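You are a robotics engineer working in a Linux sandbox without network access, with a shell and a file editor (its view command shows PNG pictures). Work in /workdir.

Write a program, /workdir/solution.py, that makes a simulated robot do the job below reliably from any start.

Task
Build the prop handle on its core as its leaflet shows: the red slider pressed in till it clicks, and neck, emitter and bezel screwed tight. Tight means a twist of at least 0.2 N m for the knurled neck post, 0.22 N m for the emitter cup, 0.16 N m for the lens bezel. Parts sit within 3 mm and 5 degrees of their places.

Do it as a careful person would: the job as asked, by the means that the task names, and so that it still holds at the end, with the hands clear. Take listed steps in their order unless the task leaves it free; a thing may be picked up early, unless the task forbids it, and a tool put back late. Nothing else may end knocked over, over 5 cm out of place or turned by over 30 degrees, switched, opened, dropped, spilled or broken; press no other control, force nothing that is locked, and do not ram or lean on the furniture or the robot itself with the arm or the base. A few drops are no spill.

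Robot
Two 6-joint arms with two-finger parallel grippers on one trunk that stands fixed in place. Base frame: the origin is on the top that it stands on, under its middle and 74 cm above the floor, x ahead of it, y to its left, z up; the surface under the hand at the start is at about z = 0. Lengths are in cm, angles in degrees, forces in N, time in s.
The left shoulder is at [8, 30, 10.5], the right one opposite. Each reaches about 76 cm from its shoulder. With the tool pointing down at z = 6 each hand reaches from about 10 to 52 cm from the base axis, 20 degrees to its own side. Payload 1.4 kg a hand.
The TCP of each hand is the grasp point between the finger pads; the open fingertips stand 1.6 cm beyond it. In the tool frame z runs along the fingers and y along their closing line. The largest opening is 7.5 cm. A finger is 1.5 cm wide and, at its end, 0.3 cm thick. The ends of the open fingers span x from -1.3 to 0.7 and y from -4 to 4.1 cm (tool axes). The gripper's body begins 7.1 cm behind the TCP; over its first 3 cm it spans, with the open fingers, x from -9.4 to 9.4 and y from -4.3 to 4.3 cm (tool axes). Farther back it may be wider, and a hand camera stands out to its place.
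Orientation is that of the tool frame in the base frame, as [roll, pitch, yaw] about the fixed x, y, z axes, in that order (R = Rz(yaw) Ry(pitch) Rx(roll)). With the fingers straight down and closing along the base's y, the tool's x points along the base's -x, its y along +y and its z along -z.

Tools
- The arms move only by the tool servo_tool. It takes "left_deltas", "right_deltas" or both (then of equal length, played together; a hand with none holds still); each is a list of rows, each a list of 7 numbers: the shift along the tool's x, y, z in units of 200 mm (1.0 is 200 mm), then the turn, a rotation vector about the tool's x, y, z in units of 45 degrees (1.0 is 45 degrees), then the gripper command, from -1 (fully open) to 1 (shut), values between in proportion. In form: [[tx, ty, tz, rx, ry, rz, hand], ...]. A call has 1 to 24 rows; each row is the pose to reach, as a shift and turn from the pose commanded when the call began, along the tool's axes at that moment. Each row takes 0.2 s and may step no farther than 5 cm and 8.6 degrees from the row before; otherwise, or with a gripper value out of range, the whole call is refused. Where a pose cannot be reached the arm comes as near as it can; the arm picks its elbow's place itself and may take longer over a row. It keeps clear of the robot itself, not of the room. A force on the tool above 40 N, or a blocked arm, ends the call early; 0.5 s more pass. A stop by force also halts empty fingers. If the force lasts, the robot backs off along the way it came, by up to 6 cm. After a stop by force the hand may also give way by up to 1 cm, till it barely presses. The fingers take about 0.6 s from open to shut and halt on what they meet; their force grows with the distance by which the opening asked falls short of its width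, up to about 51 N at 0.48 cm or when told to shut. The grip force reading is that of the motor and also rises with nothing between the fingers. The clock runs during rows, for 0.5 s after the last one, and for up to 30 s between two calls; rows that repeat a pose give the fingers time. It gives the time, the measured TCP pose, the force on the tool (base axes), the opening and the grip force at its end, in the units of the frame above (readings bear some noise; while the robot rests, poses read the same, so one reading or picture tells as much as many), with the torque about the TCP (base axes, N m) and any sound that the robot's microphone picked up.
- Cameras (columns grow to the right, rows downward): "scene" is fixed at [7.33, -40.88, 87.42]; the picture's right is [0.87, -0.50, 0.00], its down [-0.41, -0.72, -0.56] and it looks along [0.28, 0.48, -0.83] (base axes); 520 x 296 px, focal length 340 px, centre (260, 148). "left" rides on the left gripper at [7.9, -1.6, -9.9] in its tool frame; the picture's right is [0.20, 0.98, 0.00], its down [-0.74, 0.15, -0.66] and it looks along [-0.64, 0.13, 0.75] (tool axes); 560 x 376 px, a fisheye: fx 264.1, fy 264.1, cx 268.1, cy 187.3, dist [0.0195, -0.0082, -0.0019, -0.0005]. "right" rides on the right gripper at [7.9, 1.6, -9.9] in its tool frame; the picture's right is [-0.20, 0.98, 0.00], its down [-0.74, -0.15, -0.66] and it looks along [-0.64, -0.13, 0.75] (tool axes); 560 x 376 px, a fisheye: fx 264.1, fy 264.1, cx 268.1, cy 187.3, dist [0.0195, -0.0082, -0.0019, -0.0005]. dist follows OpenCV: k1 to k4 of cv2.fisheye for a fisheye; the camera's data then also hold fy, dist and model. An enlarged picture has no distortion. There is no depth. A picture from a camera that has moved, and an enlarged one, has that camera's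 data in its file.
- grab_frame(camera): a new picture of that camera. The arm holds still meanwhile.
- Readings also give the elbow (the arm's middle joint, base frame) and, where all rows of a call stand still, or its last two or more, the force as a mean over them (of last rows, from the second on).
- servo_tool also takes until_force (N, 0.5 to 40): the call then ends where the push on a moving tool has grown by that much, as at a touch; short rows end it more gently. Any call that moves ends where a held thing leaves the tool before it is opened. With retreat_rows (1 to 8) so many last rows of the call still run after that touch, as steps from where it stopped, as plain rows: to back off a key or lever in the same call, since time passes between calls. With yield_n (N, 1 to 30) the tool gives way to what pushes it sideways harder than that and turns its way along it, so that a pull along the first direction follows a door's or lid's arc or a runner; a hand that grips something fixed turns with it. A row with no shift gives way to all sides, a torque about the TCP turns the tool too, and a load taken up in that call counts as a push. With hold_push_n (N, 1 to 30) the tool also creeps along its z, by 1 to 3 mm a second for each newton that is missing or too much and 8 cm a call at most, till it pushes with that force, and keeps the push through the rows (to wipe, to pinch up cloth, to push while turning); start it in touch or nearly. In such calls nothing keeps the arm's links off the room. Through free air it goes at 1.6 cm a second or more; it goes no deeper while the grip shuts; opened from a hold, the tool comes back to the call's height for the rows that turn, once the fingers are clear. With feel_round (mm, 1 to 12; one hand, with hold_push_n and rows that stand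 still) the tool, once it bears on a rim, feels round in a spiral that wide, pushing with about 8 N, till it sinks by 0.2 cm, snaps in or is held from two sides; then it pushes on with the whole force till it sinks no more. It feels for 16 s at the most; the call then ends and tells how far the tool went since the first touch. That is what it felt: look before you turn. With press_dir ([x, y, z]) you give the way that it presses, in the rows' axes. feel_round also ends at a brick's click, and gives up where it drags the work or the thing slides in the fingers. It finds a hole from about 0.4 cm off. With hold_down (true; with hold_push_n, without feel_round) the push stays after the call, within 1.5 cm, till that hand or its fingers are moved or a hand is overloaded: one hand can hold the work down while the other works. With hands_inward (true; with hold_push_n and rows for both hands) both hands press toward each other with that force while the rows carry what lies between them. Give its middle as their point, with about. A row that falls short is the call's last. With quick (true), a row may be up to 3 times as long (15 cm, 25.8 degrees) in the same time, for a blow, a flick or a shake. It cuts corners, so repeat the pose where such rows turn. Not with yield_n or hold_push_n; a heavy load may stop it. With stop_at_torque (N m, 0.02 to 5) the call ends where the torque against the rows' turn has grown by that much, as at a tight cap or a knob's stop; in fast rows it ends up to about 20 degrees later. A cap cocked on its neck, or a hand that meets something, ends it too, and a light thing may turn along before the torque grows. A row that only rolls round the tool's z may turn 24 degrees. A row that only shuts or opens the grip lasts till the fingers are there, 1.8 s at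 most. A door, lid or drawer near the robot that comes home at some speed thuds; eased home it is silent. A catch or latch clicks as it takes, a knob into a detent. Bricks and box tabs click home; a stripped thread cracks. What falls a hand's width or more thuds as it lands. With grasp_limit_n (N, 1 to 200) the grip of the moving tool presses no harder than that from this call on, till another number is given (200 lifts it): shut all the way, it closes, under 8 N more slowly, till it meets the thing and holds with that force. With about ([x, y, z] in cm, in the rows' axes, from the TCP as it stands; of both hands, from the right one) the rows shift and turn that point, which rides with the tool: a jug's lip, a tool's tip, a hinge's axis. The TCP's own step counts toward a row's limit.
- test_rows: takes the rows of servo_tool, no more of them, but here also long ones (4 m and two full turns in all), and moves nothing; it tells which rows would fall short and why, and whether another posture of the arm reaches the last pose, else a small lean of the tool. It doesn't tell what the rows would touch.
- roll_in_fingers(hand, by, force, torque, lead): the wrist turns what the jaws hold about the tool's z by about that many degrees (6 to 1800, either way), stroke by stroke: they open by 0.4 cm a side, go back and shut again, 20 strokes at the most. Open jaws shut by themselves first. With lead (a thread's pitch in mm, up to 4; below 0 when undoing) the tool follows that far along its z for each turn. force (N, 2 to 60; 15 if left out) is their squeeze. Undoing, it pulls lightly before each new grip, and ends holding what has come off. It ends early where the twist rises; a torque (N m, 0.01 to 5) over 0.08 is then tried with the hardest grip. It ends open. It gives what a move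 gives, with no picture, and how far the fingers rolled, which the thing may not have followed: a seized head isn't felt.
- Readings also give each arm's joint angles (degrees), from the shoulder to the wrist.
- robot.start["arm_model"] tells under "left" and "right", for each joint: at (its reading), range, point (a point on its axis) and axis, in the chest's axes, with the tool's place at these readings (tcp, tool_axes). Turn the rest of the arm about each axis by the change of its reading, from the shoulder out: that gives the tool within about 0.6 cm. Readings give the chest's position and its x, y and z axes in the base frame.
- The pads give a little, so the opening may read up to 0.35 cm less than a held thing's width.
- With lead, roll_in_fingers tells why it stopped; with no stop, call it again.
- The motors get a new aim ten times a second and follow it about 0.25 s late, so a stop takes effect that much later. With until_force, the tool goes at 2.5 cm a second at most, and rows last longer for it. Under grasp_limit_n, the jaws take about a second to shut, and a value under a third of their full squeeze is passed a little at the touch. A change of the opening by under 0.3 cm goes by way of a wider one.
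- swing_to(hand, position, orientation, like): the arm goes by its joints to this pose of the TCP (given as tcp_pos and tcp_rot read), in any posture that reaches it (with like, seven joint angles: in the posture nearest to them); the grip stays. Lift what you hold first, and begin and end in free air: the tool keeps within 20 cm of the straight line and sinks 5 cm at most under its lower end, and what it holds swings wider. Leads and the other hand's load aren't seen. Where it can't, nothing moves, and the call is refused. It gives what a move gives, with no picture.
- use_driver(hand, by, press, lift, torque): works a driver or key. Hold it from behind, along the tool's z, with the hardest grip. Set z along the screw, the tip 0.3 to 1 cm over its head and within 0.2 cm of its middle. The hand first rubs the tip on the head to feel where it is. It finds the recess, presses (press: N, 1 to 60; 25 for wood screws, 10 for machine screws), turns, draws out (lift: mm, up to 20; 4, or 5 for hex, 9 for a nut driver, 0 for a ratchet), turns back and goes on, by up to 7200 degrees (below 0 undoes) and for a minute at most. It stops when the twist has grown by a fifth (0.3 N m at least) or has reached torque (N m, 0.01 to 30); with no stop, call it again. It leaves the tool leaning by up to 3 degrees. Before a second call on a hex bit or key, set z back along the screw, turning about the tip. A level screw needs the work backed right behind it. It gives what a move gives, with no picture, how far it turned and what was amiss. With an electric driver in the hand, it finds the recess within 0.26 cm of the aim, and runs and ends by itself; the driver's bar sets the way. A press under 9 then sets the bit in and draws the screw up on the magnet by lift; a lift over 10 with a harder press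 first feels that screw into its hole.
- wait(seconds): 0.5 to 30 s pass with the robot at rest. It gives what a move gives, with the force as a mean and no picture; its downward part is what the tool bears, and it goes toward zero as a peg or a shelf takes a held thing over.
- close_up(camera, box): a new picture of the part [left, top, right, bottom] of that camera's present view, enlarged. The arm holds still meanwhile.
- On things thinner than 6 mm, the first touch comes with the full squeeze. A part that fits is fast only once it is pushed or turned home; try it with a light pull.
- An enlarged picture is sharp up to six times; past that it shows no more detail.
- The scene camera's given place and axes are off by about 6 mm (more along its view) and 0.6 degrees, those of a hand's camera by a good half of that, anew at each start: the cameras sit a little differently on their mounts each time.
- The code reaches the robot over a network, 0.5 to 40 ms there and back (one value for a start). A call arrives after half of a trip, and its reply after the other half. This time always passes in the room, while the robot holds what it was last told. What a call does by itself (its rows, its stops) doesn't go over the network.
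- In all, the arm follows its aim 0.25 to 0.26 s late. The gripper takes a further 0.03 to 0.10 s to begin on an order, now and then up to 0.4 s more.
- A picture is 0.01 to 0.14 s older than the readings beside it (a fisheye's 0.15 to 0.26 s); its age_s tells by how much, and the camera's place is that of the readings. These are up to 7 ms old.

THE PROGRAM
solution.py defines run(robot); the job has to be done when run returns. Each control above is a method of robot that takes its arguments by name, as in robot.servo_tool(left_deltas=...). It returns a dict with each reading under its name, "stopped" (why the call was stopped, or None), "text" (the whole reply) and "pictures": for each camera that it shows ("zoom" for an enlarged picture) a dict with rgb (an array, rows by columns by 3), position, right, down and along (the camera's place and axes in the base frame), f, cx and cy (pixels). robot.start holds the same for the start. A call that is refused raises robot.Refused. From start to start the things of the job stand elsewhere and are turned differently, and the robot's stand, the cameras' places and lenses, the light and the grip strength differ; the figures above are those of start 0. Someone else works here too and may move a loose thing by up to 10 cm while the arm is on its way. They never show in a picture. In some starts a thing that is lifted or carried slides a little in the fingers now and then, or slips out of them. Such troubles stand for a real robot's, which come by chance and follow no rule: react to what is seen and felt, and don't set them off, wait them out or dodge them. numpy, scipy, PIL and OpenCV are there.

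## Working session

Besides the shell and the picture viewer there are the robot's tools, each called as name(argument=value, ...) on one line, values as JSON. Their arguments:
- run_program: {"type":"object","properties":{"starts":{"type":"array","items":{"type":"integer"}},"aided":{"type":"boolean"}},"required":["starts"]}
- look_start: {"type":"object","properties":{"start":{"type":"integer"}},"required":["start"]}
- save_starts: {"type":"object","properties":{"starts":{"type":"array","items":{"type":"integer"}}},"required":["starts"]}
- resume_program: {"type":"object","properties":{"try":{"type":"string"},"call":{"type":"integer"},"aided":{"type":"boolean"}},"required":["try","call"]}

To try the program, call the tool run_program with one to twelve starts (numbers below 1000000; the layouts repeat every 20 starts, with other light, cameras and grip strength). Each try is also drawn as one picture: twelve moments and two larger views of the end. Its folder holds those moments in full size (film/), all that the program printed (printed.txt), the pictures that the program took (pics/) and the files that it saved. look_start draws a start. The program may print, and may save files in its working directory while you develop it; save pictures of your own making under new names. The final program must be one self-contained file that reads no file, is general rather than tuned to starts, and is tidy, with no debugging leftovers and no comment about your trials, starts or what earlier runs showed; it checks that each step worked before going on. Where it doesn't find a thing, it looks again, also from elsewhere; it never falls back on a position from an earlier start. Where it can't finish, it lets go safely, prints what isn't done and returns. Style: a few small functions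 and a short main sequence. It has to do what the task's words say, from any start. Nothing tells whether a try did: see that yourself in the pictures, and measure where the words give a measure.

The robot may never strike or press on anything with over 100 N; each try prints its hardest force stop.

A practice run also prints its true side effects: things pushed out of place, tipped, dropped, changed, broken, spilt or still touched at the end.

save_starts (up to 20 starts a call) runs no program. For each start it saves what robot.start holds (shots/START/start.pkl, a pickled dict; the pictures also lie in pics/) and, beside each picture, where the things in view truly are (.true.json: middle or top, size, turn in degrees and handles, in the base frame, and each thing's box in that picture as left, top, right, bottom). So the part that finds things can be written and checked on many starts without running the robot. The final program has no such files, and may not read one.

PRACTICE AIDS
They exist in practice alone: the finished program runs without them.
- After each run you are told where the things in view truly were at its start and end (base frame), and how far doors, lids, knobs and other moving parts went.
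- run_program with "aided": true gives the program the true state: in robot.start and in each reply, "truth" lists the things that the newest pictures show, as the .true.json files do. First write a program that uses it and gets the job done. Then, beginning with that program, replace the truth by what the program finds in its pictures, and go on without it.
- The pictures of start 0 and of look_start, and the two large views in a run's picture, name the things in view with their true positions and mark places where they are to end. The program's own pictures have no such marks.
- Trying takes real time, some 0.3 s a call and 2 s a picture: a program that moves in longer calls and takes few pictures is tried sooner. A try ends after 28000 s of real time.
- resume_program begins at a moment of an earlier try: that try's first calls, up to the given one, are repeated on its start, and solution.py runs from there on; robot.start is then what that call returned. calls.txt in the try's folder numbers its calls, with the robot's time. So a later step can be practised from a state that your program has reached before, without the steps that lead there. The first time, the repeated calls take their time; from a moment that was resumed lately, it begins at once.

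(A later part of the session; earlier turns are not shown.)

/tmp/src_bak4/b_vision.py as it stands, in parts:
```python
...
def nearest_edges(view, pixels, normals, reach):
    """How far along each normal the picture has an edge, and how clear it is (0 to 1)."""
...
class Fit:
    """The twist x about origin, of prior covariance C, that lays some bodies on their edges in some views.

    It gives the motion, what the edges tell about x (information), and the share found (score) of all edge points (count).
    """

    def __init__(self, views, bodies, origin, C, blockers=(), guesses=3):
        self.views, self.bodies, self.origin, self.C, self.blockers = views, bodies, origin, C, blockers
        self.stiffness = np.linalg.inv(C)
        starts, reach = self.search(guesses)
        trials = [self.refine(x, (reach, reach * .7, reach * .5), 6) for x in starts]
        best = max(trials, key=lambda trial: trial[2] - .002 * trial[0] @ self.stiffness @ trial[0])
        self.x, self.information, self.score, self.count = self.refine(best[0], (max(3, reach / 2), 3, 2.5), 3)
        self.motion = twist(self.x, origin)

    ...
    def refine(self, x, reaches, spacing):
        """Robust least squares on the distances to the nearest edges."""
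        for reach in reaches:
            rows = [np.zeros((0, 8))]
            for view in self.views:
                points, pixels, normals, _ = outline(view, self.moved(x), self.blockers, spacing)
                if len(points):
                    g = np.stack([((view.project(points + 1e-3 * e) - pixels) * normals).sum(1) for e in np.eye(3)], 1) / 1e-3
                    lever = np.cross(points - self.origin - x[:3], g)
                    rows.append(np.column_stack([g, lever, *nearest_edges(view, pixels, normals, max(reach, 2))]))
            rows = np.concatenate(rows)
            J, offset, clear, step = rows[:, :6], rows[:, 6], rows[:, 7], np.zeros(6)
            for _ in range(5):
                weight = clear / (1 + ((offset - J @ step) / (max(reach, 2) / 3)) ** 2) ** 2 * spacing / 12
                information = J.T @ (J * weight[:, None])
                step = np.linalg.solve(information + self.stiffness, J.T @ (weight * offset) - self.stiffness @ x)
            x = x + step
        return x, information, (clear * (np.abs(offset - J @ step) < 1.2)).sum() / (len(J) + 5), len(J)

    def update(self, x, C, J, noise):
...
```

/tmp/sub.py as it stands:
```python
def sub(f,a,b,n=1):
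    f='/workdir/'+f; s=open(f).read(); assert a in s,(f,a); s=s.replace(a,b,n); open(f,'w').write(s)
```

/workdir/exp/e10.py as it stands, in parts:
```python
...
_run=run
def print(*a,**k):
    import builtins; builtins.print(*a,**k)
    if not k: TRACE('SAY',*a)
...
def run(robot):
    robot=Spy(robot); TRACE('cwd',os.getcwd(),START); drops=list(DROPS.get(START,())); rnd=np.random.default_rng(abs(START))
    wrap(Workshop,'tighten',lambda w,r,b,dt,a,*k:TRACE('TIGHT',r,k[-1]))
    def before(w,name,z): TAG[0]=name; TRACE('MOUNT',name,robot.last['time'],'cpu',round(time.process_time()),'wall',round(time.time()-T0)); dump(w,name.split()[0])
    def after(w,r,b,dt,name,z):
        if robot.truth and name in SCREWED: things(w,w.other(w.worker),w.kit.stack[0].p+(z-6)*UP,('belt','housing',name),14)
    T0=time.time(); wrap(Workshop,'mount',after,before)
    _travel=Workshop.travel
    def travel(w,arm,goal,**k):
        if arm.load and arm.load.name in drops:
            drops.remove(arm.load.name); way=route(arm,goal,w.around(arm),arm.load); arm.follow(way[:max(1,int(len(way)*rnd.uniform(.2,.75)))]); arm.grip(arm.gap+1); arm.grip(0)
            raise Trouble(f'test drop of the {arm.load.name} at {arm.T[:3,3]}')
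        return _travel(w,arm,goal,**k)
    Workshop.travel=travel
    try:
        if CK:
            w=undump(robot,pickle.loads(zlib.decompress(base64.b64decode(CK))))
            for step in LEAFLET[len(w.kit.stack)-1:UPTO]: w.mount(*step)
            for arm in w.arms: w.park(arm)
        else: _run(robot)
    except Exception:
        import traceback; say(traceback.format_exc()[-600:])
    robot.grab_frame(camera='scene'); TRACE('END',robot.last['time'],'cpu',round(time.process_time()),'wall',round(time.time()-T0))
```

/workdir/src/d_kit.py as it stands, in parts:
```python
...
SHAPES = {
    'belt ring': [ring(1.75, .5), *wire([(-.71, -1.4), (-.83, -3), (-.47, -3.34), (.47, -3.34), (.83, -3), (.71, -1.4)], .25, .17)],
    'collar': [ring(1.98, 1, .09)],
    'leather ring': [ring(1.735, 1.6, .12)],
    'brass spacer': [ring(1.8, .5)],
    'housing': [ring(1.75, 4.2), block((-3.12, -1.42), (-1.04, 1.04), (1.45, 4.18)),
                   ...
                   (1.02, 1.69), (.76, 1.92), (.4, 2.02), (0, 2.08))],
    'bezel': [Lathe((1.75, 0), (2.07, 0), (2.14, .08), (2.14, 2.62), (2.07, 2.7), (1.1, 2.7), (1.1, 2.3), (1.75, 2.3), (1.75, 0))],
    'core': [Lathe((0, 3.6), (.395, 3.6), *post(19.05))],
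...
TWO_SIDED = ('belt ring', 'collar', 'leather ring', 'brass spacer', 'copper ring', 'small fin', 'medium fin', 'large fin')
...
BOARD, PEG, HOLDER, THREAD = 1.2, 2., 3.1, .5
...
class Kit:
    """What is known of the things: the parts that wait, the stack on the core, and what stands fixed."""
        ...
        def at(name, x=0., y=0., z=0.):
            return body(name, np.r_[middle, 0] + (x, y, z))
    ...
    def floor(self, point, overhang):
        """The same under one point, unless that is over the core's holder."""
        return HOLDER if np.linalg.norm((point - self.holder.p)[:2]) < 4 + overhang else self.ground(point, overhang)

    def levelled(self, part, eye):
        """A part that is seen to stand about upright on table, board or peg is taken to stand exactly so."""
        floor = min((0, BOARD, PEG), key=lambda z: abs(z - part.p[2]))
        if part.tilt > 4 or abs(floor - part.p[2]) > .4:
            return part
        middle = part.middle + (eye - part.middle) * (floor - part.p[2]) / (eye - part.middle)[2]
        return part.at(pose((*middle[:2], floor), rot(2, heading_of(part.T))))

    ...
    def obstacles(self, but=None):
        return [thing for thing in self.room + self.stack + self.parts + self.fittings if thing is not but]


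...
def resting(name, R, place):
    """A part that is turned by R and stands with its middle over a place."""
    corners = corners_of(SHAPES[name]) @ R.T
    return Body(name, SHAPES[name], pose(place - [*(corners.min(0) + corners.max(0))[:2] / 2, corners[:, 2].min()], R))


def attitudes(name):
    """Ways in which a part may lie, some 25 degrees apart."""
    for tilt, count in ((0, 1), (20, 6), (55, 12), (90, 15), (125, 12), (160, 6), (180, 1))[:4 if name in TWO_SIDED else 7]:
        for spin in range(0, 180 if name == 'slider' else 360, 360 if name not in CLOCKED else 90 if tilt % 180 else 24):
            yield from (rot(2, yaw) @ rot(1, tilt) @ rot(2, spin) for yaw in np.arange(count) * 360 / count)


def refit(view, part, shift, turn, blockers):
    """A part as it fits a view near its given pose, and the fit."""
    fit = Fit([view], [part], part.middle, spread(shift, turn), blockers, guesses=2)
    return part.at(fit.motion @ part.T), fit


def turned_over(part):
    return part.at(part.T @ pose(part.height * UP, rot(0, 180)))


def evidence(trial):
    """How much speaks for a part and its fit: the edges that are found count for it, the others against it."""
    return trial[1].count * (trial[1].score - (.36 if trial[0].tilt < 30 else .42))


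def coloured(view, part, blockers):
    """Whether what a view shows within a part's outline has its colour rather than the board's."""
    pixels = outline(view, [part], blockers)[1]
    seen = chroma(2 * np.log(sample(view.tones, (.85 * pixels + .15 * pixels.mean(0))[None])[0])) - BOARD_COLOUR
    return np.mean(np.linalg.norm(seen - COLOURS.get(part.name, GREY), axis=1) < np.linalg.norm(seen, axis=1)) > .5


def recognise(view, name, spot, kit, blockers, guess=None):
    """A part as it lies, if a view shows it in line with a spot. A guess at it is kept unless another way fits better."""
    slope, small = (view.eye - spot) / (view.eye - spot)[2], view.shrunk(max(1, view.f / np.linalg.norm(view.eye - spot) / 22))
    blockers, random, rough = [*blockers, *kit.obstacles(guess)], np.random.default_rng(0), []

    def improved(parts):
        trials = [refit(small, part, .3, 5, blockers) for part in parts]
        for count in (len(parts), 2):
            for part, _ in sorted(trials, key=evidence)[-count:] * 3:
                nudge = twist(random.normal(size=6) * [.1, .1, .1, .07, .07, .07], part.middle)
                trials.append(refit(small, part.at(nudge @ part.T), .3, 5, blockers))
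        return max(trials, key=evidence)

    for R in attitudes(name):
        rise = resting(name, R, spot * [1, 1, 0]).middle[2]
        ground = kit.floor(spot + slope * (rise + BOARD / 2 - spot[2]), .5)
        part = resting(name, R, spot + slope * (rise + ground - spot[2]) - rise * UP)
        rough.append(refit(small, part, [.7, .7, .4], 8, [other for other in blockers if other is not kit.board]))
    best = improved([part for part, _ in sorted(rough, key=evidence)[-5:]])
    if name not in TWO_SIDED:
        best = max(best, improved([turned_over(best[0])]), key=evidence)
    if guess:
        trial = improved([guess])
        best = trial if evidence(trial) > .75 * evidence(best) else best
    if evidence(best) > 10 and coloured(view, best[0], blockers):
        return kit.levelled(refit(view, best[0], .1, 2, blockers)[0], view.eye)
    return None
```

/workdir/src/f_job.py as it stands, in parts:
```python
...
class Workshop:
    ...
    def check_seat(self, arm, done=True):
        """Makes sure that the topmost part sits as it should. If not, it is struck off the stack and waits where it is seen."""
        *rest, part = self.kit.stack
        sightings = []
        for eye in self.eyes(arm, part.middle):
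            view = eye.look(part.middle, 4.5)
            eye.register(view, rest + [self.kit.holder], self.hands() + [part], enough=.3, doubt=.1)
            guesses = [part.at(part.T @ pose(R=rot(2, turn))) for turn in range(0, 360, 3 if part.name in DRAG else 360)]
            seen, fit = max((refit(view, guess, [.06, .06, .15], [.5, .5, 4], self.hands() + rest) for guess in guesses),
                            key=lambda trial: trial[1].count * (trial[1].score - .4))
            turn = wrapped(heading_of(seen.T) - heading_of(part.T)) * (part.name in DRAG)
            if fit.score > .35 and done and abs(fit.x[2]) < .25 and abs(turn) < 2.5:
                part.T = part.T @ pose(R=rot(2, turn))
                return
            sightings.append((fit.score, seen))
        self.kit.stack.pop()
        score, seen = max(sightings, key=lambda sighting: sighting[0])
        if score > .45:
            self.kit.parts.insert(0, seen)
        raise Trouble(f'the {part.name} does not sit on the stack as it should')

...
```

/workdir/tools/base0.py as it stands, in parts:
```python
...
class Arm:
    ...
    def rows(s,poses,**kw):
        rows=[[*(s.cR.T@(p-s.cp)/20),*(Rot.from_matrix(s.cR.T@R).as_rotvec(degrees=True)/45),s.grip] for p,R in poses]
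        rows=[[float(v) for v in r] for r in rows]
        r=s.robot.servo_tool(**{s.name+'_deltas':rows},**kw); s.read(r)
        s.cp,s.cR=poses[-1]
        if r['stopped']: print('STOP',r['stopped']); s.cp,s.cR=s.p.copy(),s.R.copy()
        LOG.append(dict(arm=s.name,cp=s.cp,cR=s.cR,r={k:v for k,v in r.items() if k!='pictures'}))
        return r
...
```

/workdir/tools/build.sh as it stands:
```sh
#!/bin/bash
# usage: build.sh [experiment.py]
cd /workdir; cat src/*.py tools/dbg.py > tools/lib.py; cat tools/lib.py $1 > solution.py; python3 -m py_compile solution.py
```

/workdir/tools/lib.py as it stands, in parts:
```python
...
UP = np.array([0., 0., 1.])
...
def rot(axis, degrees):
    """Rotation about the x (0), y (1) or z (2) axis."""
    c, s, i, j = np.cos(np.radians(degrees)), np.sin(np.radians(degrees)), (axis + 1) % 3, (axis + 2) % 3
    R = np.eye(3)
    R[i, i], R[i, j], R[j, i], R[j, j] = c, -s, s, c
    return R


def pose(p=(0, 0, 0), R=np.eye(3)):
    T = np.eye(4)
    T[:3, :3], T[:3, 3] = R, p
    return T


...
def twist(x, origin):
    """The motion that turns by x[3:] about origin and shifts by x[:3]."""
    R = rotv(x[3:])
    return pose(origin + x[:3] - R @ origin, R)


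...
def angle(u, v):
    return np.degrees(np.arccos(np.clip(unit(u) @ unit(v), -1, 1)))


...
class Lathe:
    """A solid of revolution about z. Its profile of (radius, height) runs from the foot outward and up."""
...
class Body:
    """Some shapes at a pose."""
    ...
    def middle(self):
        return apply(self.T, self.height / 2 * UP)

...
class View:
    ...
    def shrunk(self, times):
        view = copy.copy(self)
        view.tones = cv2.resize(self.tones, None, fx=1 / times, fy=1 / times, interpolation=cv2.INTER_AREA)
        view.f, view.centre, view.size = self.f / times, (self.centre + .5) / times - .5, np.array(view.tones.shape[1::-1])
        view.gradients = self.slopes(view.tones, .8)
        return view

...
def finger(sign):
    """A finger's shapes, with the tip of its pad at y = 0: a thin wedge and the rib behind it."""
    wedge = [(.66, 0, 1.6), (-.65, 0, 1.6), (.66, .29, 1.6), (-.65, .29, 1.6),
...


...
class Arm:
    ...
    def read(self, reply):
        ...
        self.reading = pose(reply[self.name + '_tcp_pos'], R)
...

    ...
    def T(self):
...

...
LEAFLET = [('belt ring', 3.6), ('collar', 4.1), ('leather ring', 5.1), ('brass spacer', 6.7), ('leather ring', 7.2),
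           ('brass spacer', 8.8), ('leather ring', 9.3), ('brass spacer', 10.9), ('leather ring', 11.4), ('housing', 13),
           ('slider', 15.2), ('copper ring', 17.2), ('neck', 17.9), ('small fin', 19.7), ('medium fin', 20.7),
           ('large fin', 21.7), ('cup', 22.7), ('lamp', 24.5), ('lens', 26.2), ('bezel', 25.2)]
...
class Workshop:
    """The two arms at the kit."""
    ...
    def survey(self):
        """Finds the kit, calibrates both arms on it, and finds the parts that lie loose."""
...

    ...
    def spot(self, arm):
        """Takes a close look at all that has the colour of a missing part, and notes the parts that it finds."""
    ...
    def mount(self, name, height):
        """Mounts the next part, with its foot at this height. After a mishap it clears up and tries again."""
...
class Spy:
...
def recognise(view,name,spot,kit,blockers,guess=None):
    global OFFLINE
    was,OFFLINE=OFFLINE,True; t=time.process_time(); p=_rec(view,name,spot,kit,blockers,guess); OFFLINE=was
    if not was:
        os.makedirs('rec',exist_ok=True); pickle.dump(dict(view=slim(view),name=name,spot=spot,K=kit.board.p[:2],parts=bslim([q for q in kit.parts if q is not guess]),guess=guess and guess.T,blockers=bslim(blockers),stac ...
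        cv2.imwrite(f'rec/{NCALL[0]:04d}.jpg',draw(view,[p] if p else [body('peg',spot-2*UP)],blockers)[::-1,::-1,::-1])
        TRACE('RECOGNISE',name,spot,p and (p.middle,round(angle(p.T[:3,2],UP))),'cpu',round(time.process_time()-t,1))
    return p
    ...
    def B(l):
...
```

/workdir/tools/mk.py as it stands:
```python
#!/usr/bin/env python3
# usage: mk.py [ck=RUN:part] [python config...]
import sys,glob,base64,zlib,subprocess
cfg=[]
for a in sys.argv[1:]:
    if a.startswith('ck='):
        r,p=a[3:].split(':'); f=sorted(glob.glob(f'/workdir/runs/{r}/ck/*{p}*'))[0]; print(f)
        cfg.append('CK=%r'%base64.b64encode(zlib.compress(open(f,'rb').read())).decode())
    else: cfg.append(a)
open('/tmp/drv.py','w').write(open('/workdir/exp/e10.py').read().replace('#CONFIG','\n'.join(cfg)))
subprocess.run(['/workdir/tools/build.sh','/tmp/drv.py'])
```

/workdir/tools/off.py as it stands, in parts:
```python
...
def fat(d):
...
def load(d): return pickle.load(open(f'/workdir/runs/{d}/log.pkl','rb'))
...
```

View /workdir/v/a.png

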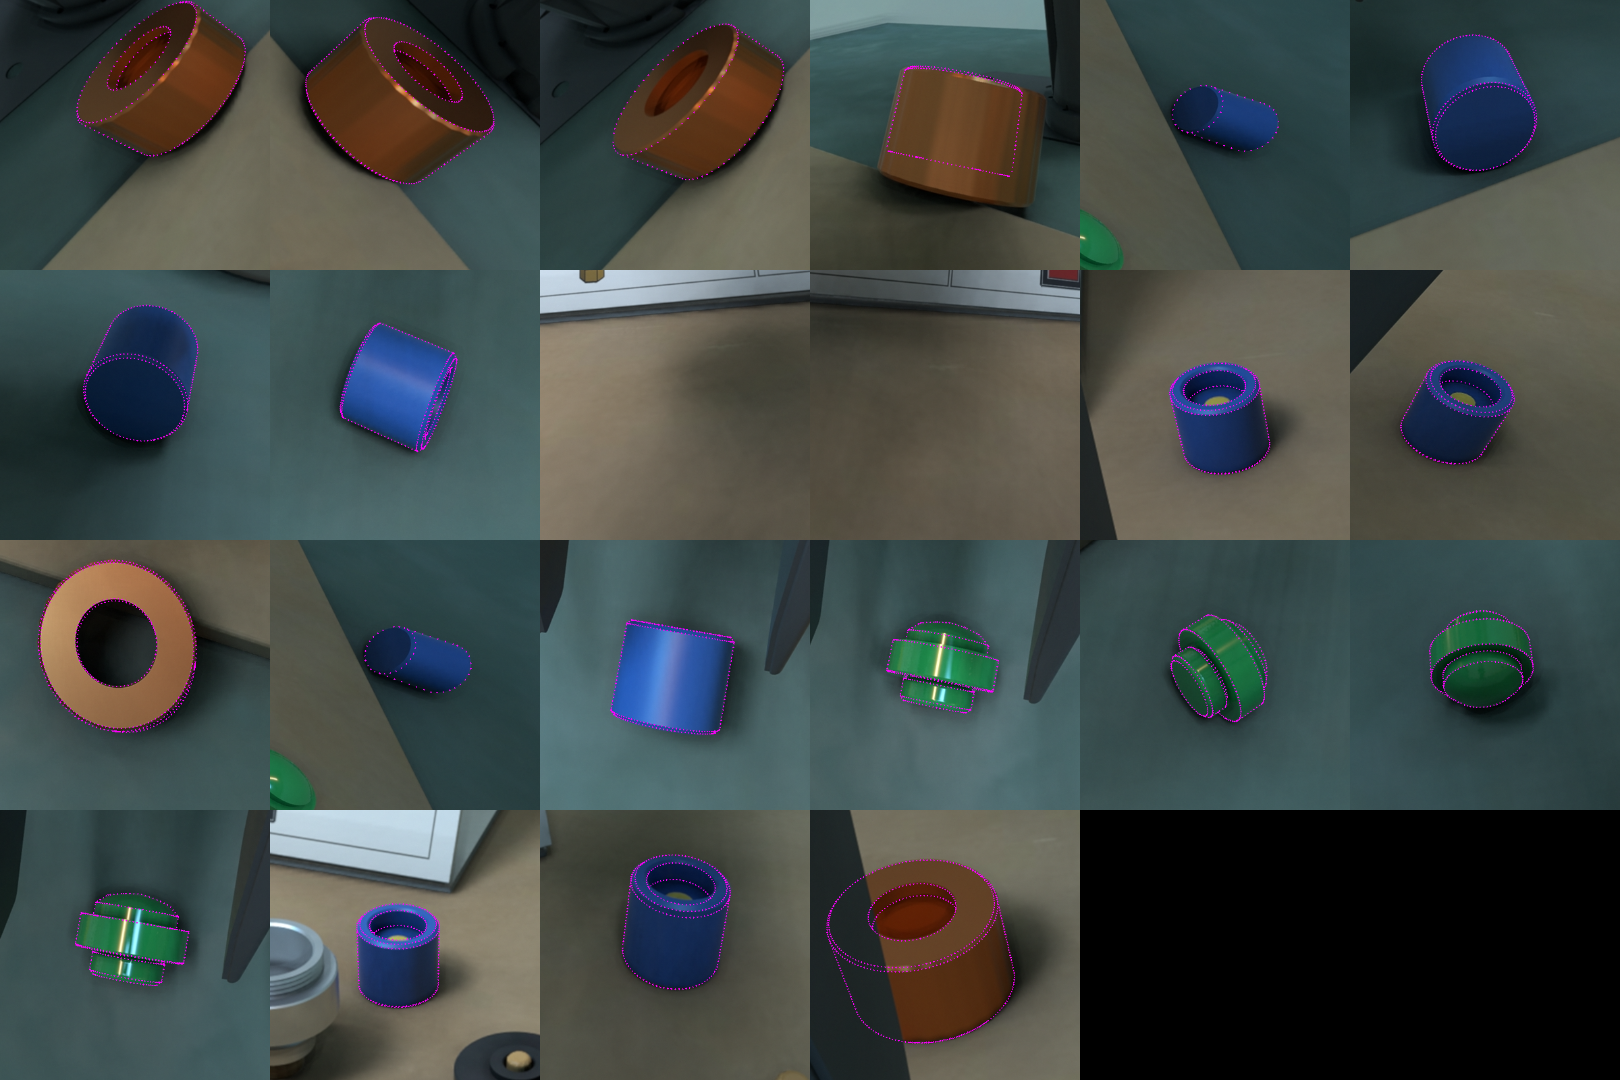

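```bash
cd /workdir; export OMP_NUM_THREADS=1 OPENBLAS_NUM_THREADS=1; cat > /tmp/e1.py <<'E'
import sys; sys.path.insert(0,'/tmp')
from sub import sub
sub('src/d_kit.py',"""    'bezel': [Lathe((1.75, 0), (2.07, 0), (2.14, .08), (2.14, 2.62), (2.07, 2.7), (1.1, 2.7), (1.1, 2.3), (1.75, 2.3), (1.75, 0))],""",
"""    'bezel': [Lathe((1.75, 1), (1.75, 0), (2.07, 0), (2.14, .08), (2.14, 2.62), (2.07, 2.7), (1.1, 2.7), (1.1, 2.3), (1.75, 2.3),
                    (1.75, 1))],""")
s=open('src/d_kit.py').read()
s=s[:s.index('def recognise(')]+'''def improved(view, parts, blockers, rounds, turns=(0, 0, 180)):
    """The best fit that is found from some poses of a part, by nudging the best ones and turning them over."""
    trials, random = [refit(view, part, .3, 5, blockers) for part in parts], np.random.default_rng(0)
    for count in range(rounds, 0, -1):
        for (part, _), turn in product(sorted(trials, key=evidence)[-count:], turns):
            nudge = twist(random.normal(size=6) * [.1, .1, .1, .07, .07, .07] * (turn == 0), part.middle)
            trials.append(refit(view, part.at(nudge @ part.T @ twist([0, 0, 0, np.radians(turn), 0, 0], part.height / 2 * UP)), .3, 5, blockers))
    return max(trials, key=evidence)


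def recognise(view, name, spot, kit, blockers, guess=None):
    """A part as it lies, if a view shows it in line with a spot. A guess at it is kept unless another way fits better."""
    slope, small = (view.eye - spot) / (view.eye - spot)[2], view.shrunk(max(1, view.f / np.linalg.norm(view.eye - spot) / 22))
    blockers, trials = [*blockers, *kit.obstacles(guess)], []
    for R in attitudes(name):
        rise = resting(name, R, spot * [1, 1, 0]).middle[2]
        ground = kit.floor(spot + slope * (rise + BOARD / 2 - spot[2]), .5)
        part = resting(name, R, spot + slope * (rise + ground - spot[2]) - rise * UP)
        trials.append(refit(small, part, [.7, .7, .4], 8, [other for other in blockers if other is not kit.board]))
    best = improved(small, [part for part, _ in sorted(trials, key=evidence)[-6:]], blockers, 4, (0, 0, 180 * (name not in TWO_SIDED)))
    if guess:
        trial = improved(small, [guess], blockers, 2, (0, 0))
        best = trial if evidence(trial) > .75 * evidence(best) else best
    if evidence(best) > 12 and coloured(view, best[0], blockers):
        return kit.levelled(refit(view, best[0], .1, 2, blockers)[0], view.eye)
    return None
'''
s=s.replace('''def turned_over(part):
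    return part.at(part.T @ pose(part.height * UP, rot(0, 180)))


''','')
open('src/d_kit.py','w').write(s)
sub('src/d_kit.py',"if part.tilt > 4 or abs","if part.tilt > 6 or abs")
E
python3 /tmp/e1.py; tools/build.sh exp/e10.py; for r in runs/02[679]* runs/030*; do echo $r $(grep RECOGNISE $r/trace.txt | grep -v -e lamp -e lens -e bezel | sed 's/RECOGNISE//; s/\[ *[-0-9. ]*\] (array//' | cut -c1-70 | tr '\n' ';'); done
```

```text
runs/026_start22
runs/026_start23
runs/026_start29
runs/026_start33
runs/027_start20
runs/027_start22
runs/027_start33
runs/029_start20
runs/030_start28
```

```bash
cd /workdir; export OMP_NUM_THREADS=1 OPENBLAS_NUM_THREADS=1; (python3 /tmp/s4.py 0 > /tmp/o0 &  python3 /tmp/s4.py 1 > /tmp/o1; wait); sort /tmp/o0 /tmp/o1 | sed 's/array//g'; ls runs/032_start4[04]/ck
```

```text
031_start46 0960 bezel ('25/0.81/318/144', ([ 14.81, -31.8 ,   2.2 ]), ([-0.43,  0.01,  0.9 ])) [1.] 11
031_start46 0973 bezel ('25/0.86/313/156', ([ 14.8 , -31.81,   2.02]), ([-0.43,  0.01,  0.9 ])) [0.98] 12
031_start46 1019 bezel ('25/0.80/320/141', ([ 14.85, -31.77,   2.29]), ([-0.43,  0.  ,  0.9 ])) [1.] 10
031_start46 1026 bezel ('155/0.56/95/14', ([ 12.43, -34.36,   1.41]), ([ 0.42, -0.01, -0.91])) [1.] 8
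031_start49 0037 lamp ('90/0.77/86/30', ([ 34.18, -46.96,   1.13]), ([-0.17, -0.98, -0.01])) [1.] 7
031_start49 0726 lamp ('86/0.84/115/48', ([ 34.04, -46.98,   1.24]), ([-0.16, -0.98,  0.08])) [1.] 8
031_start49 0802 lamp ('90/0.77/189/66', ([13.5 , -1.31,  1.21]), ([-0.98, -0.22, -0.  ])) [1.] 8
031_start49 0807 lamp ('89/0.87/125/56', ([13.41, -1.22,  1.3 ]), ([-0.98, -0.21,  0.02])) [1.] 7
032_start40 0043 lamp ('0/0.79/220/95', ([ 51.56, -22.11,   2.35]), ([0., 0., 1.])) [1.] 7
032_start40 0765 lens None [0.] 8
032_start40 0771 lens None [0.] 8
032_start44 0038 lamp ('0/0.73/217/80', ([ 41.58, -29.11,   2.35]), ([0., 0., 1.])) [0.98] 7
032_start44 0039 bezel ('20/0.72/323/115', ([ 20.11, -19.39,   1.9 ]), ([-0.34, -0.01,  0.94])) [0.53] 9
032_start49 0037 lamp ('90/0.75/86/28', ([ 34.25, -46.98,   1.14]), ([-0.17, -0.99, -0.01])) [1.] 7
032_start49 0795 lamp ('90/0.89/165/78', ([16.41,  5.96,  1.32]), ([0.3 , 0.95, 0.  ])) [1.] 8
032_start49 1056 lens ('90/0.63/189/40', ([14.46, 12.28,  1.44]), ([-0.18, -0.98, -0.  ])) [0.98] 8
032_start49 1059 lens ('88/0.64/198/44', ([14.48, 12.14,  1.41]), ([-0.17, -0.98,  0.03])) [1.] 8
032_start49 1066 lens ('90/0.81/215/85', ([14.52, 12.27,  1.36]), ([-0.17, -0.98, -0.  ])) [1.] 8
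032_start49 1074 lens ('89/0.73/211/65', ([14.44, 12.29,  1.57]), ([-0.17, -0.98,  0.02])) [0.97] 8
032_start53 0042 lamp ('0/0.78/219/91', ([47.1 , -7.14,  2.35]), ([0., 0., 1.])) [1.] 7
032_start53 0049 bezel ('0/0.79/224/96', ([ 43.04, -19.86,   2.55]), ([0., 0., 1.])) [1.] 9
032_start53 0792 lamp ('0/0.75/164/63', ([46.87, -7.14,  2.35]), ([0., 0., 1.])) [1.] 7
runs/032_start40/ck:
0043_belt.pkl
0076_collar.pkl
0106_leather.pkl
0140_brass.pkl
0161_leather.pkl
0192_brass.pkl
0214_leather.pkl
0234_brass.pkl
0257_leather.pkl
0280_housing.pkl
0306_slider.pkl
0346_copper.pkl
0370_neck.pkl
0496_small.pkl
0543_medium.pkl
0570_large.pkl
0594_cup.pkl
0716_lamp.pkl
0747_lens.pkl
0810_bezel.pkl

runs/032_start44/ck:
0040_belt.pkl
0081_collar.pkl
0113_leather.pkl
0135_brass.pkl
0169_leather.pkl
0206_brass.pkl
0231_leather.pkl
0255_brass.pkl
0294_leather.pkl
0322_housing.pkl
0349_slider.pkl
0381_copper.pkl
0410_neck.pkl
0536_small.pkl
0601_medium.pkl
0625_large.pkl
0656_cup.pkl
0789_lamp.pkl
0815_lens.pkl
0847_bezel.pkl
```

```bash
cd /workdir; export OMP_NUM_THREADS=1 OPENBLAS_NUM_THREADS=1; cat > /tmp/e1.py <<'E'
import sys; sys.path.insert(0,'/tmp')
from sub import sub
sub('src/d_kit.py',"< np.linalg.norm(seen, axis=1)) > .5","< np.linalg.norm(seen, axis=1)) > .3")
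sub('src/d_kit.py',"if evidence(best) > 12 and coloured(view, best[0], blockers):","if evidence(best) > 12 and (best[1].score > .65 or coloured(view, best[0], blockers)):")
E
python3 /tmp/e1.py; tools/build.sh exp/e10.py; cat > /tmp/s6.py <<'E'
import sys; sys.path.insert(0,'/workdir/tools')
from off import *
R='/workdir/runs/'
files=[f'{R}{r}/rec/{n:04d}.pkl' for r,ns in [('031_start49',(37,726,748,751,765,769,784,787,802,807,825,829)),('032_start49',(772,789,795))] for n in ns]
for f in files[int(sys.argv[1])::2]:
    d=pickle.load(open(f,'rb')); view=fat(d['view']); kit=Kit(d['K']); B=lambda l:[Body(n,SHAPES[n],T) for n,T in l]
    kit.parts,kit.stack=B(d['parts']),B(d['stack']); name,spot=d['name'],d['spot']
    k=max(1,view.f/np.linalg.norm(spot-view.eye)/22); small=view.shrunk(k)
    blockers = [Body(n,finger(s),T) for (n,T),s in zip(d['blockers'],[-1,1]*9) if n=='finger']
    p=recognise(view,name,spot,kit,blockers)
    a=improved(small,[p],blockers,2,(0,0)); b=improved(small,[p.at(p.T@pose(p.height*UP,rot(0,180)))],blockers,2,(0,0))
    print(f[14:25],f[-8:-4],p.middle,p.T[:3,2],'view angle',round(angle(p.T[:3,2],view.eye-p.middle)),round(evidence(a)),round(evidence(b)),flush=True)
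E
(python3 /tmp/s6.py 0 > /tmp/o0 &  python3 /tmp/s6.py 1 > /tmp/o1; wait); sort /tmp/o0 /tmp/o1
```

```text
031_start49 0037 [ 34.18 -46.96   1.13] [-0.17 -0.98 -0.01] view angle 124 34 22
031_start49 0726 [ 34.04 -46.98   1.24] [-0.16 -0.98  0.08] view angle 139 55 49
031_start49 0748 [14.71  1.16  1.25] [-0.96  0.28 -0.  ] view angle 72 86 45
031_start49 0751 [14.63  1.24  1.31] [-0.96  0.28  0.  ] view angle 49 89 55
031_start49 0765 [13.59 -2.18  1.14] [-0.24  0.97  0.  ] view angle 61 96 54
031_start49 0769 [13.58 -2.13  1.36] [-0.24  0.97  0.  ] view angle 26 80 60
031_start49 0784 [13.32 -2.2   1.17] [-0.24  0.97  0.  ] view angle 56 94 55
031_start49 0787 [13.32 -2.11  1.3 ] [-0.24  0.97  0.  ] view angle 38 103 57
031_start49 0802 [13.5  -1.31  1.21] [-0.98 -0.22 -0.  ] view angle 81 71 43
031_start49 0807 [13.41 -1.22  1.3 ] [-0.98 -0.21  0.02] view angle 138 56 36
031_start49 0825 [14.42 -2.29  1.2 ] [-0.97 -0.23 -0.01] view angle 74 72 46
031_start49 0829 [14.28 -2.5   1.23] [-0.97 -0.24  0.  ] view angle 72 76 43
032_start49 0772 [ 33.97 -46.87   1.32] [-0.18 -0.98  0.  ] view angle 59 92 52
032_start49 0789 [16.44  6.31  1.16] [-0.3  -0.95  0.  ] view angle 57 95 62
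032_start49 0795 [16.41  5.96  1.32] [0.3  0.95 0.  ] view angle 86 78 43
```

```bash
cd /workdir; export OMP_NUM_THREADS=1 OPENBLAS_NUM_THREADS=1; grep -n "\.count\b\|Fit(" src/*.py; cat > /tmp/e1.py <<'E'
import sys; sys.path.insert(0,'/tmp')
from sub import sub
sub('src/b_vision.py','''    It gives the motion, what the edges tell about x (information), and the share found (score) of all edge points (count).
''','''    It gives the motion, what the edges tell about x (information), and the share of the edge points that it has found (score).
''')
sub('src/b_vision.py',"self.x, self.information, self.score, self.count = self.refine","self.x, self.information, self.score, self.pixels, self.found = self.refine")
sub('src/b_vision.py',"rows = [np.zeros((0, 8))]\n            for view","rows = [np.zeros((0, 10))]\n            for view")
sub('src/b_vision.py',"*nearest_edges(view, pixels, normals, max(reach, 2))]))","*nearest_edges(view, pixels, normals, max(reach, 2)), pixels]))")
sub('src/b_vision.py',"""        return x, information, (clear * (np.abs(offset - J @ step) < 1.2)).sum() / (len(J) + 5), len(J)
""","""        found = clear * (np.abs(offset - J @ step) < 1.2)
        return x, information, found.sum() / (len(J) + 5), rows[:, 8:], found

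    def evidence(self, chance=.4):
        \"\"\"The length of edge that is found beyond chance. Edges that lie on one another in the picture count once.\"\"\"
        return ((self.found - chance) / np.exp(-(cdist(self.pixels, self.pixels) / 3) ** 2).sum(1)).sum()
""")
sub('src/d_kit.py',"""    \"\"\"How much speaks for a part and its fit: the edges that are found count for it, the others against it.\"\"\"
    return trial[1].count * (trial[1].score - (.36 if trial[0].tilt < 30 else .42))""","""    \"\"\"How much speaks for a part and its fit; a little more if it stands upright.\"\"\"
    return trial[1].evidence(.38 if trial[0].tilt < 30 else .44)""")
sub('src/f_job.py',"key=lambda trial: trial[1].count * (trial[1].score - .4))","key=evidence)")
E
python3 /tmp/e1.py; tools/build.sh exp/e10.py; (python3 /tmp/s6.py 0 > /tmp/o0 &  python3 /tmp/s6.py 1 > /tmp/o1; wait); sort /tmp/o0 /tmp/o1
```

```text
src/b_vision.py:116:        self.x, self.information, self.score, self.count = self.refine(best[0], (max(3, reach / 2), 3, 2.5), 3)
src/c_arm.py:256:        fit = Fit([view], bodies, view.eye, J @ self.model.C @ J.T + rest, blockers)
src/c_arm.py:268:        fit = Fit([view], self.fingers(np.eye(4)), view.eye, J @ self.model.C @ J.T)
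src/d_kit.py:215:    fit = Fit([view], [part], part.middle, spread(shift, turn), blockers, guesses=2)
src/d_kit.py:221:    return trial[1].count * (trial[1].score - (.36 if trial[0].tilt < 30 else .42))
src/f_job.py:60:                trials = [(Fit([view], Kit(guess).landmarks(), view.eye, C, arm.fingers()), guess) for guess in guesses]
src/f_job.py:259:            fit = Fit([view], [moved], origin, C + noise, blockers + self.kit.stack)
src/f_job.py:317:                            key=lambda trial: trial[1].count * (trial[1].score - .4))
031_start49 0037 [ 34.18 -46.96   1.13] [-0.17 -0.98 -0.01] view angle 124 31 18
031_start49 0726 [ 34.04 -46.98   1.24] [-0.16 -0.98  0.08] view angle 139 27 15
031_start49 0748 [14.71  1.17  1.26] [-0.96  0.28 -0.  ] view angle 72 28 21
031_start49 0751 [14.63  1.24  1.31] [-0.96  0.28  0.  ] view angle 49 38 26
031_start49 0765 [13.59 -2.17  1.16] [-0.24  0.97 -0.  ] view angle 61 35 25
031_start49 0769 [13.58 -2.13  1.36] [-0.24  0.97  0.  ] view angle 26 33 28
031_start49 0784 [13.32 -2.21  1.17] [-0.24  0.97  0.  ] view angle 56 37 26
031_start49 0787 [13.32 -2.11  1.3 ] [-0.24  0.97  0.  ] view angle 38 45 29
031_start49 0802 [13.27 -0.86  2.  ] [0.97 0.24 0.04] view angle 96 25 14
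031_start49 0807 [13.38 -1.23  1.26] [-0.98 -0.2   0.07] view angle 135 29 13
031_start49 0825 [14.42 -2.29  1.2 ] [-0.97 -0.23 -0.01] view angle 74 24 23
031_start49 0829 [14.28 -2.5   1.23] [-0.97 -0.24  0.  ] view angle 72 24 20
032_start49 0772 [ 33.97 -46.87   1.32] [-0.18 -0.98  0.01] view angle 59 36 26
032_start49 0789 [16.44  6.31  1.16] [-0.3  -0.95  0.  ] view angle 57 37 28
032_start49 0795 [16.41  5.96  1.32] [0.3  0.95 0.  ] view angle 86 20 18
```

```bash
cd /workdir; export OMP_NUM_THREADS=1 OPENBLAS_NUM_THREADS=1; cp /tmp/src_bak4/b_vision.py src/; cat > /tmp/e1.py <<'E'
import sys; sys.path.insert(0,'/tmp')
from sub import sub
sub('src/d_kit.py',"""    \"\"\"How much speaks for a part and its fit; a little more if it stands upright.\"\"\"
    return trial[1].evidence(.38 if trial[0].tilt < 30 else .44)""","""    \"\"\"How much speaks for a part and its fit: the edges that are found count for it, the others against it.\"\"\"
    return trial[1].count * (trial[1].score - (.38 if trial[0].tilt < 30 else .44))""")
sub('src/d_kit.py',"""    if guess:
        trial = improved(small, [guess], blockers, 2, (0, 0))
        best = trial if evidence(trial) > .75 * evidence(best) else best
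""","""    ends_alike = name in ('lamp', 'bezel') and abs(angle(best[0].T[:3, 2], view.eye - best[0].middle) - 90) < 15
    if guess:
        trial = improved(small, [guess], blockers, 2, (0, 0))
        best = trial if ends_alike or evidence(trial) > .75 * evidence(best) else best
    elif ends_alike:
        return None
""")
E
python3 /tmp/e1.py; sed -n '/^def refit/,$p' src/d_kit.py; cat tools/plan2.py; cat tools/kk.py
```

```text
def refit(view, part, shift, turn, blockers):
    """A part as it fits a view near its given pose, and the fit."""
    fit = Fit([view], [part], part.middle, spread(shift, turn), blockers, guesses=2)
    return part.at(fit.motion @ part.T), fit


def evidence(trial):
    """How much speaks for a part and its fit: the edges that are found count for it, the others against it."""
    return trial[1].count * (trial[1].score - (.38 if trial[0].tilt < 30 else .44))


def coloured(view, part, blockers):
    """Whether what a view shows within a part's outline has its colour rather than the board's."""
    pixels = outline(view, [part], blockers)[1]
    seen = chroma(2 * np.log(sample(view.tones, (.85 * pixels + .15 * pixels.mean(0))[None])[0])) - BOARD_COLOUR
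    return np.mean(np.linalg.norm(seen - COLOURS.get(part.name, GREY), axis=1) < np.linalg.norm(seen, axis=1)) > .3


def improved(view, parts, blockers, rounds, turns=(0, 0, 180)):
    """The best fit that is found from some poses of a part, by nudging the best ones and turning them over."""
    trials, random = [refit(view, part, .3, 5, blockers) for part in parts], np.random.default_rng(0)
    for count in range(rounds, 0, -1):
        for (part, _), turn in product(sorted(trials, key=evidence)[-count:], turns):
            nudge = twist(random.normal(size=6) * [.1, .1, .1, .07, .07, .07] * (turn == 0), part.middle)
            trials.append(refit(view, part.at(nudge @ part.T @ twist([0, 0, 0, np.radians(turn), 0, 0], part.height / 2 * UP)), .3, 5, blockers))
    return max(trials, key=evidence)


def recognise(view, name, spot, kit, blockers, guess=None):
    """A part as it lies, if a view shows it in line with a spot. A guess at it is kept unless another way fits better."""
    slope, small = (view.eye - spot) / (view.eye - spot)[2], view.shrunk(max(1, view.f / np.linalg.norm(view.eye - spot) / 22))
    blockers, trials = [*blockers, *kit.obstacles(guess)], []
    for R in attitudes(name):
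        rise = resting(name, R, spot * [1, 1, 0]).middle[2]
        ground = kit.floor(spot + slope * (rise + BOARD / 2 - spot[2]), .5)
        part = resting(name, R, spot + slope * (rise + ground - spot[2]) - rise * UP)
        trials.append(refit(small, part, [.7, .7, .4], 8, [other for other in blockers if other is not kit.board]))
    best = improved(small, [part for part, _ in sorted(trials, key=evidence)[-6:]], blockers, 4, (0, 0, 180 * (name not in TWO_SIDED)))
    ends_alike = name in ('lamp', 'bezel') and abs(angle(best[0].T[:3, 2], view.eye - best[0].middle) - 90) < 15
    if guess:
        trial = improved(small, [guess], blockers, 2, (0, 0))
        best = trial if ends_alike or evidence(trial) > .75 * evidence(best) else best
    elif ends_alike:
        return None
    if evidence(best) > 12 and (best[1].score > .65 or coloured(view, best[0], blockers)):
        return kit.levelled(refit(view, best[0], .1, 2, blockers)[0], view.eye)
    return None
import sys; sys.path.insert(0,'/workdir/tools')
from off import *
from kk import KK
class R: pass
r=R(); r.start=pickle.load(open('/workdir/shots/0/start.pkl','rb')); lib.TRACE=lambda *a:None
def setup(K,name):
    w=Workshop(r); w.kit=kit=Kit(np.array(K))
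    for n,z in LEAFLET:
        part=next((p for p in kit.parts if p.name==n),None)
        if part: kit.parts.remove(part)
        w.seat,w.entry=kit.seat(n,z)
        if n==name: return w
        kit.stack.append(Body(n,SHAPES[n],w.seat))
def chain(w,part):
    out=[]; kit=w.kit
    for w.mishaps in range(6):
        way=w.plan(part)
        if way: return out+[f'OK {way[0].name[0]} lean {180-angle(way[1][:3,2],UP):.0f} slant {angle((part.T@way[1])[:3,2],-UP):.0f}']
        places=kit.free_places()
        for arm,g in grasps(w.arms,kit,part,range(-180,180,15),45 if part.tilt>135 else 0,w.mishaps):
            if any(placings(arm,kit,part.at(inv(g)),places,0)): break
        else: return out+['NO GRASP']
        ways=list(placings(arm,kit,part.at(inv(g)),places,w.mishaps,True))
        put=next((p for p in ways[:30] if w.plan(settled(p,kit))),ways[0]); part=settled(put,kit); out.append(f'{arm.name[0]}>{part.middle[:2].round()} t{put.tilt:.0f}')
    return out+['LOOP']
if __name__=='__main__':
  if sys.argv[1]=='true':
    import json
    for s in range(20):
        d={}
        for f in glob.glob(f'/workdir/shots/{s}/**/*.true.json',recursive=True):
            t=json.load(open(f)); t=t['things'] if isinstance(t,dict) and 'things' in t else t
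            for x in t:
                for k,n in (('lamp','lamp'),('green','lens')):
                    if k in x['name']: d[n]=x
        for n,x in d.items():
            w=setup(KK[s],n); c=np.array(x['centre']); c[2]=w.kit.ground(c); t=time.time()
            print(s,n,c,chain(w,resting(n,rot(2,x['yaw'])@rot(1,x['tilt']),c)),round(time.time()-t),flush=True)
  else:
    rng=np.random.default_rng(int(sys.argv[1]))
    for i in range(int(sys.argv[2])):
        K=KK[rng.integers(20)]; n=rng.choice(sys.argv[3].split(',')); w=setup(K,n); tilt=rng.choice(eval(sys.argv[4]))
        if n in TWO_SIDED: tilt=0
        if n=='slider': tilt=90
        while True:
            c=np.array([rng.uniform(11,52),rng.uniform(-46,K[1]+12),0]); c[2]=w.kit.ground(c); p=resting(n,rot(2,rng.uniform(0,360))@rot(1,tilt),c)
            if w.kit.ground(c,2)==w.kit.ground(c,-2) and all(o.clearance(np.array([[*c+3*UP,2.8],[*c+1.5*UP,1.4]]),0)>=0 for o in w.kit.obstacles(w.kit.board)): break
        t=time.time(); print(K,n,tilt,c.round(),chain(w,p),round(time.time()-t),flush=True)
KK={0: (34.3, 4.0), 1: (34.3, 9.0), 2: (29.3, -6.0), 3: (29.3, 4.0), 4: (34.3, 4.0), 5: (34.3, 4.0), 6: (29.3, -1.0), 7: (34.3, 4.0), 8: (29.3, -1.0), 9: (34.3, -1.0), 10: (34.3, 4.0), 11: (34.3, 4.0), 12: (34.3, 9.0), 13: (34.3, 14.0), 14: (34.3, 4.0), 15: (34.3, 4.0), 16: (34.3, -1.0), 17: (34.3, 4.0), 18: (34.3, 9.0), 19: (34.3, -1.0)}
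```

```bash
cd /workdir; python3 - <<'E'
s=open('exp/e10.py').read()
s=s.replace("""        else: _run(robot)
""","""        elif UPTO<20:
            w=Workshop(robot); w.survey()
            for step in LEAFLET[:UPTO]: w.mount(*step)
        else: _run(robot)
""")
open('exp/e10.py','w').write(s)
E
tools/mk.py 'DROPS={60:["belt ring","leather ring","brass spacer"],61:["collar","brass spacer","housing"],62:["leather ring","slider","belt ring"],63:["brass spacer","copper ring","housing","collar"]}' UPTO=12
```

```text
(no output)
```

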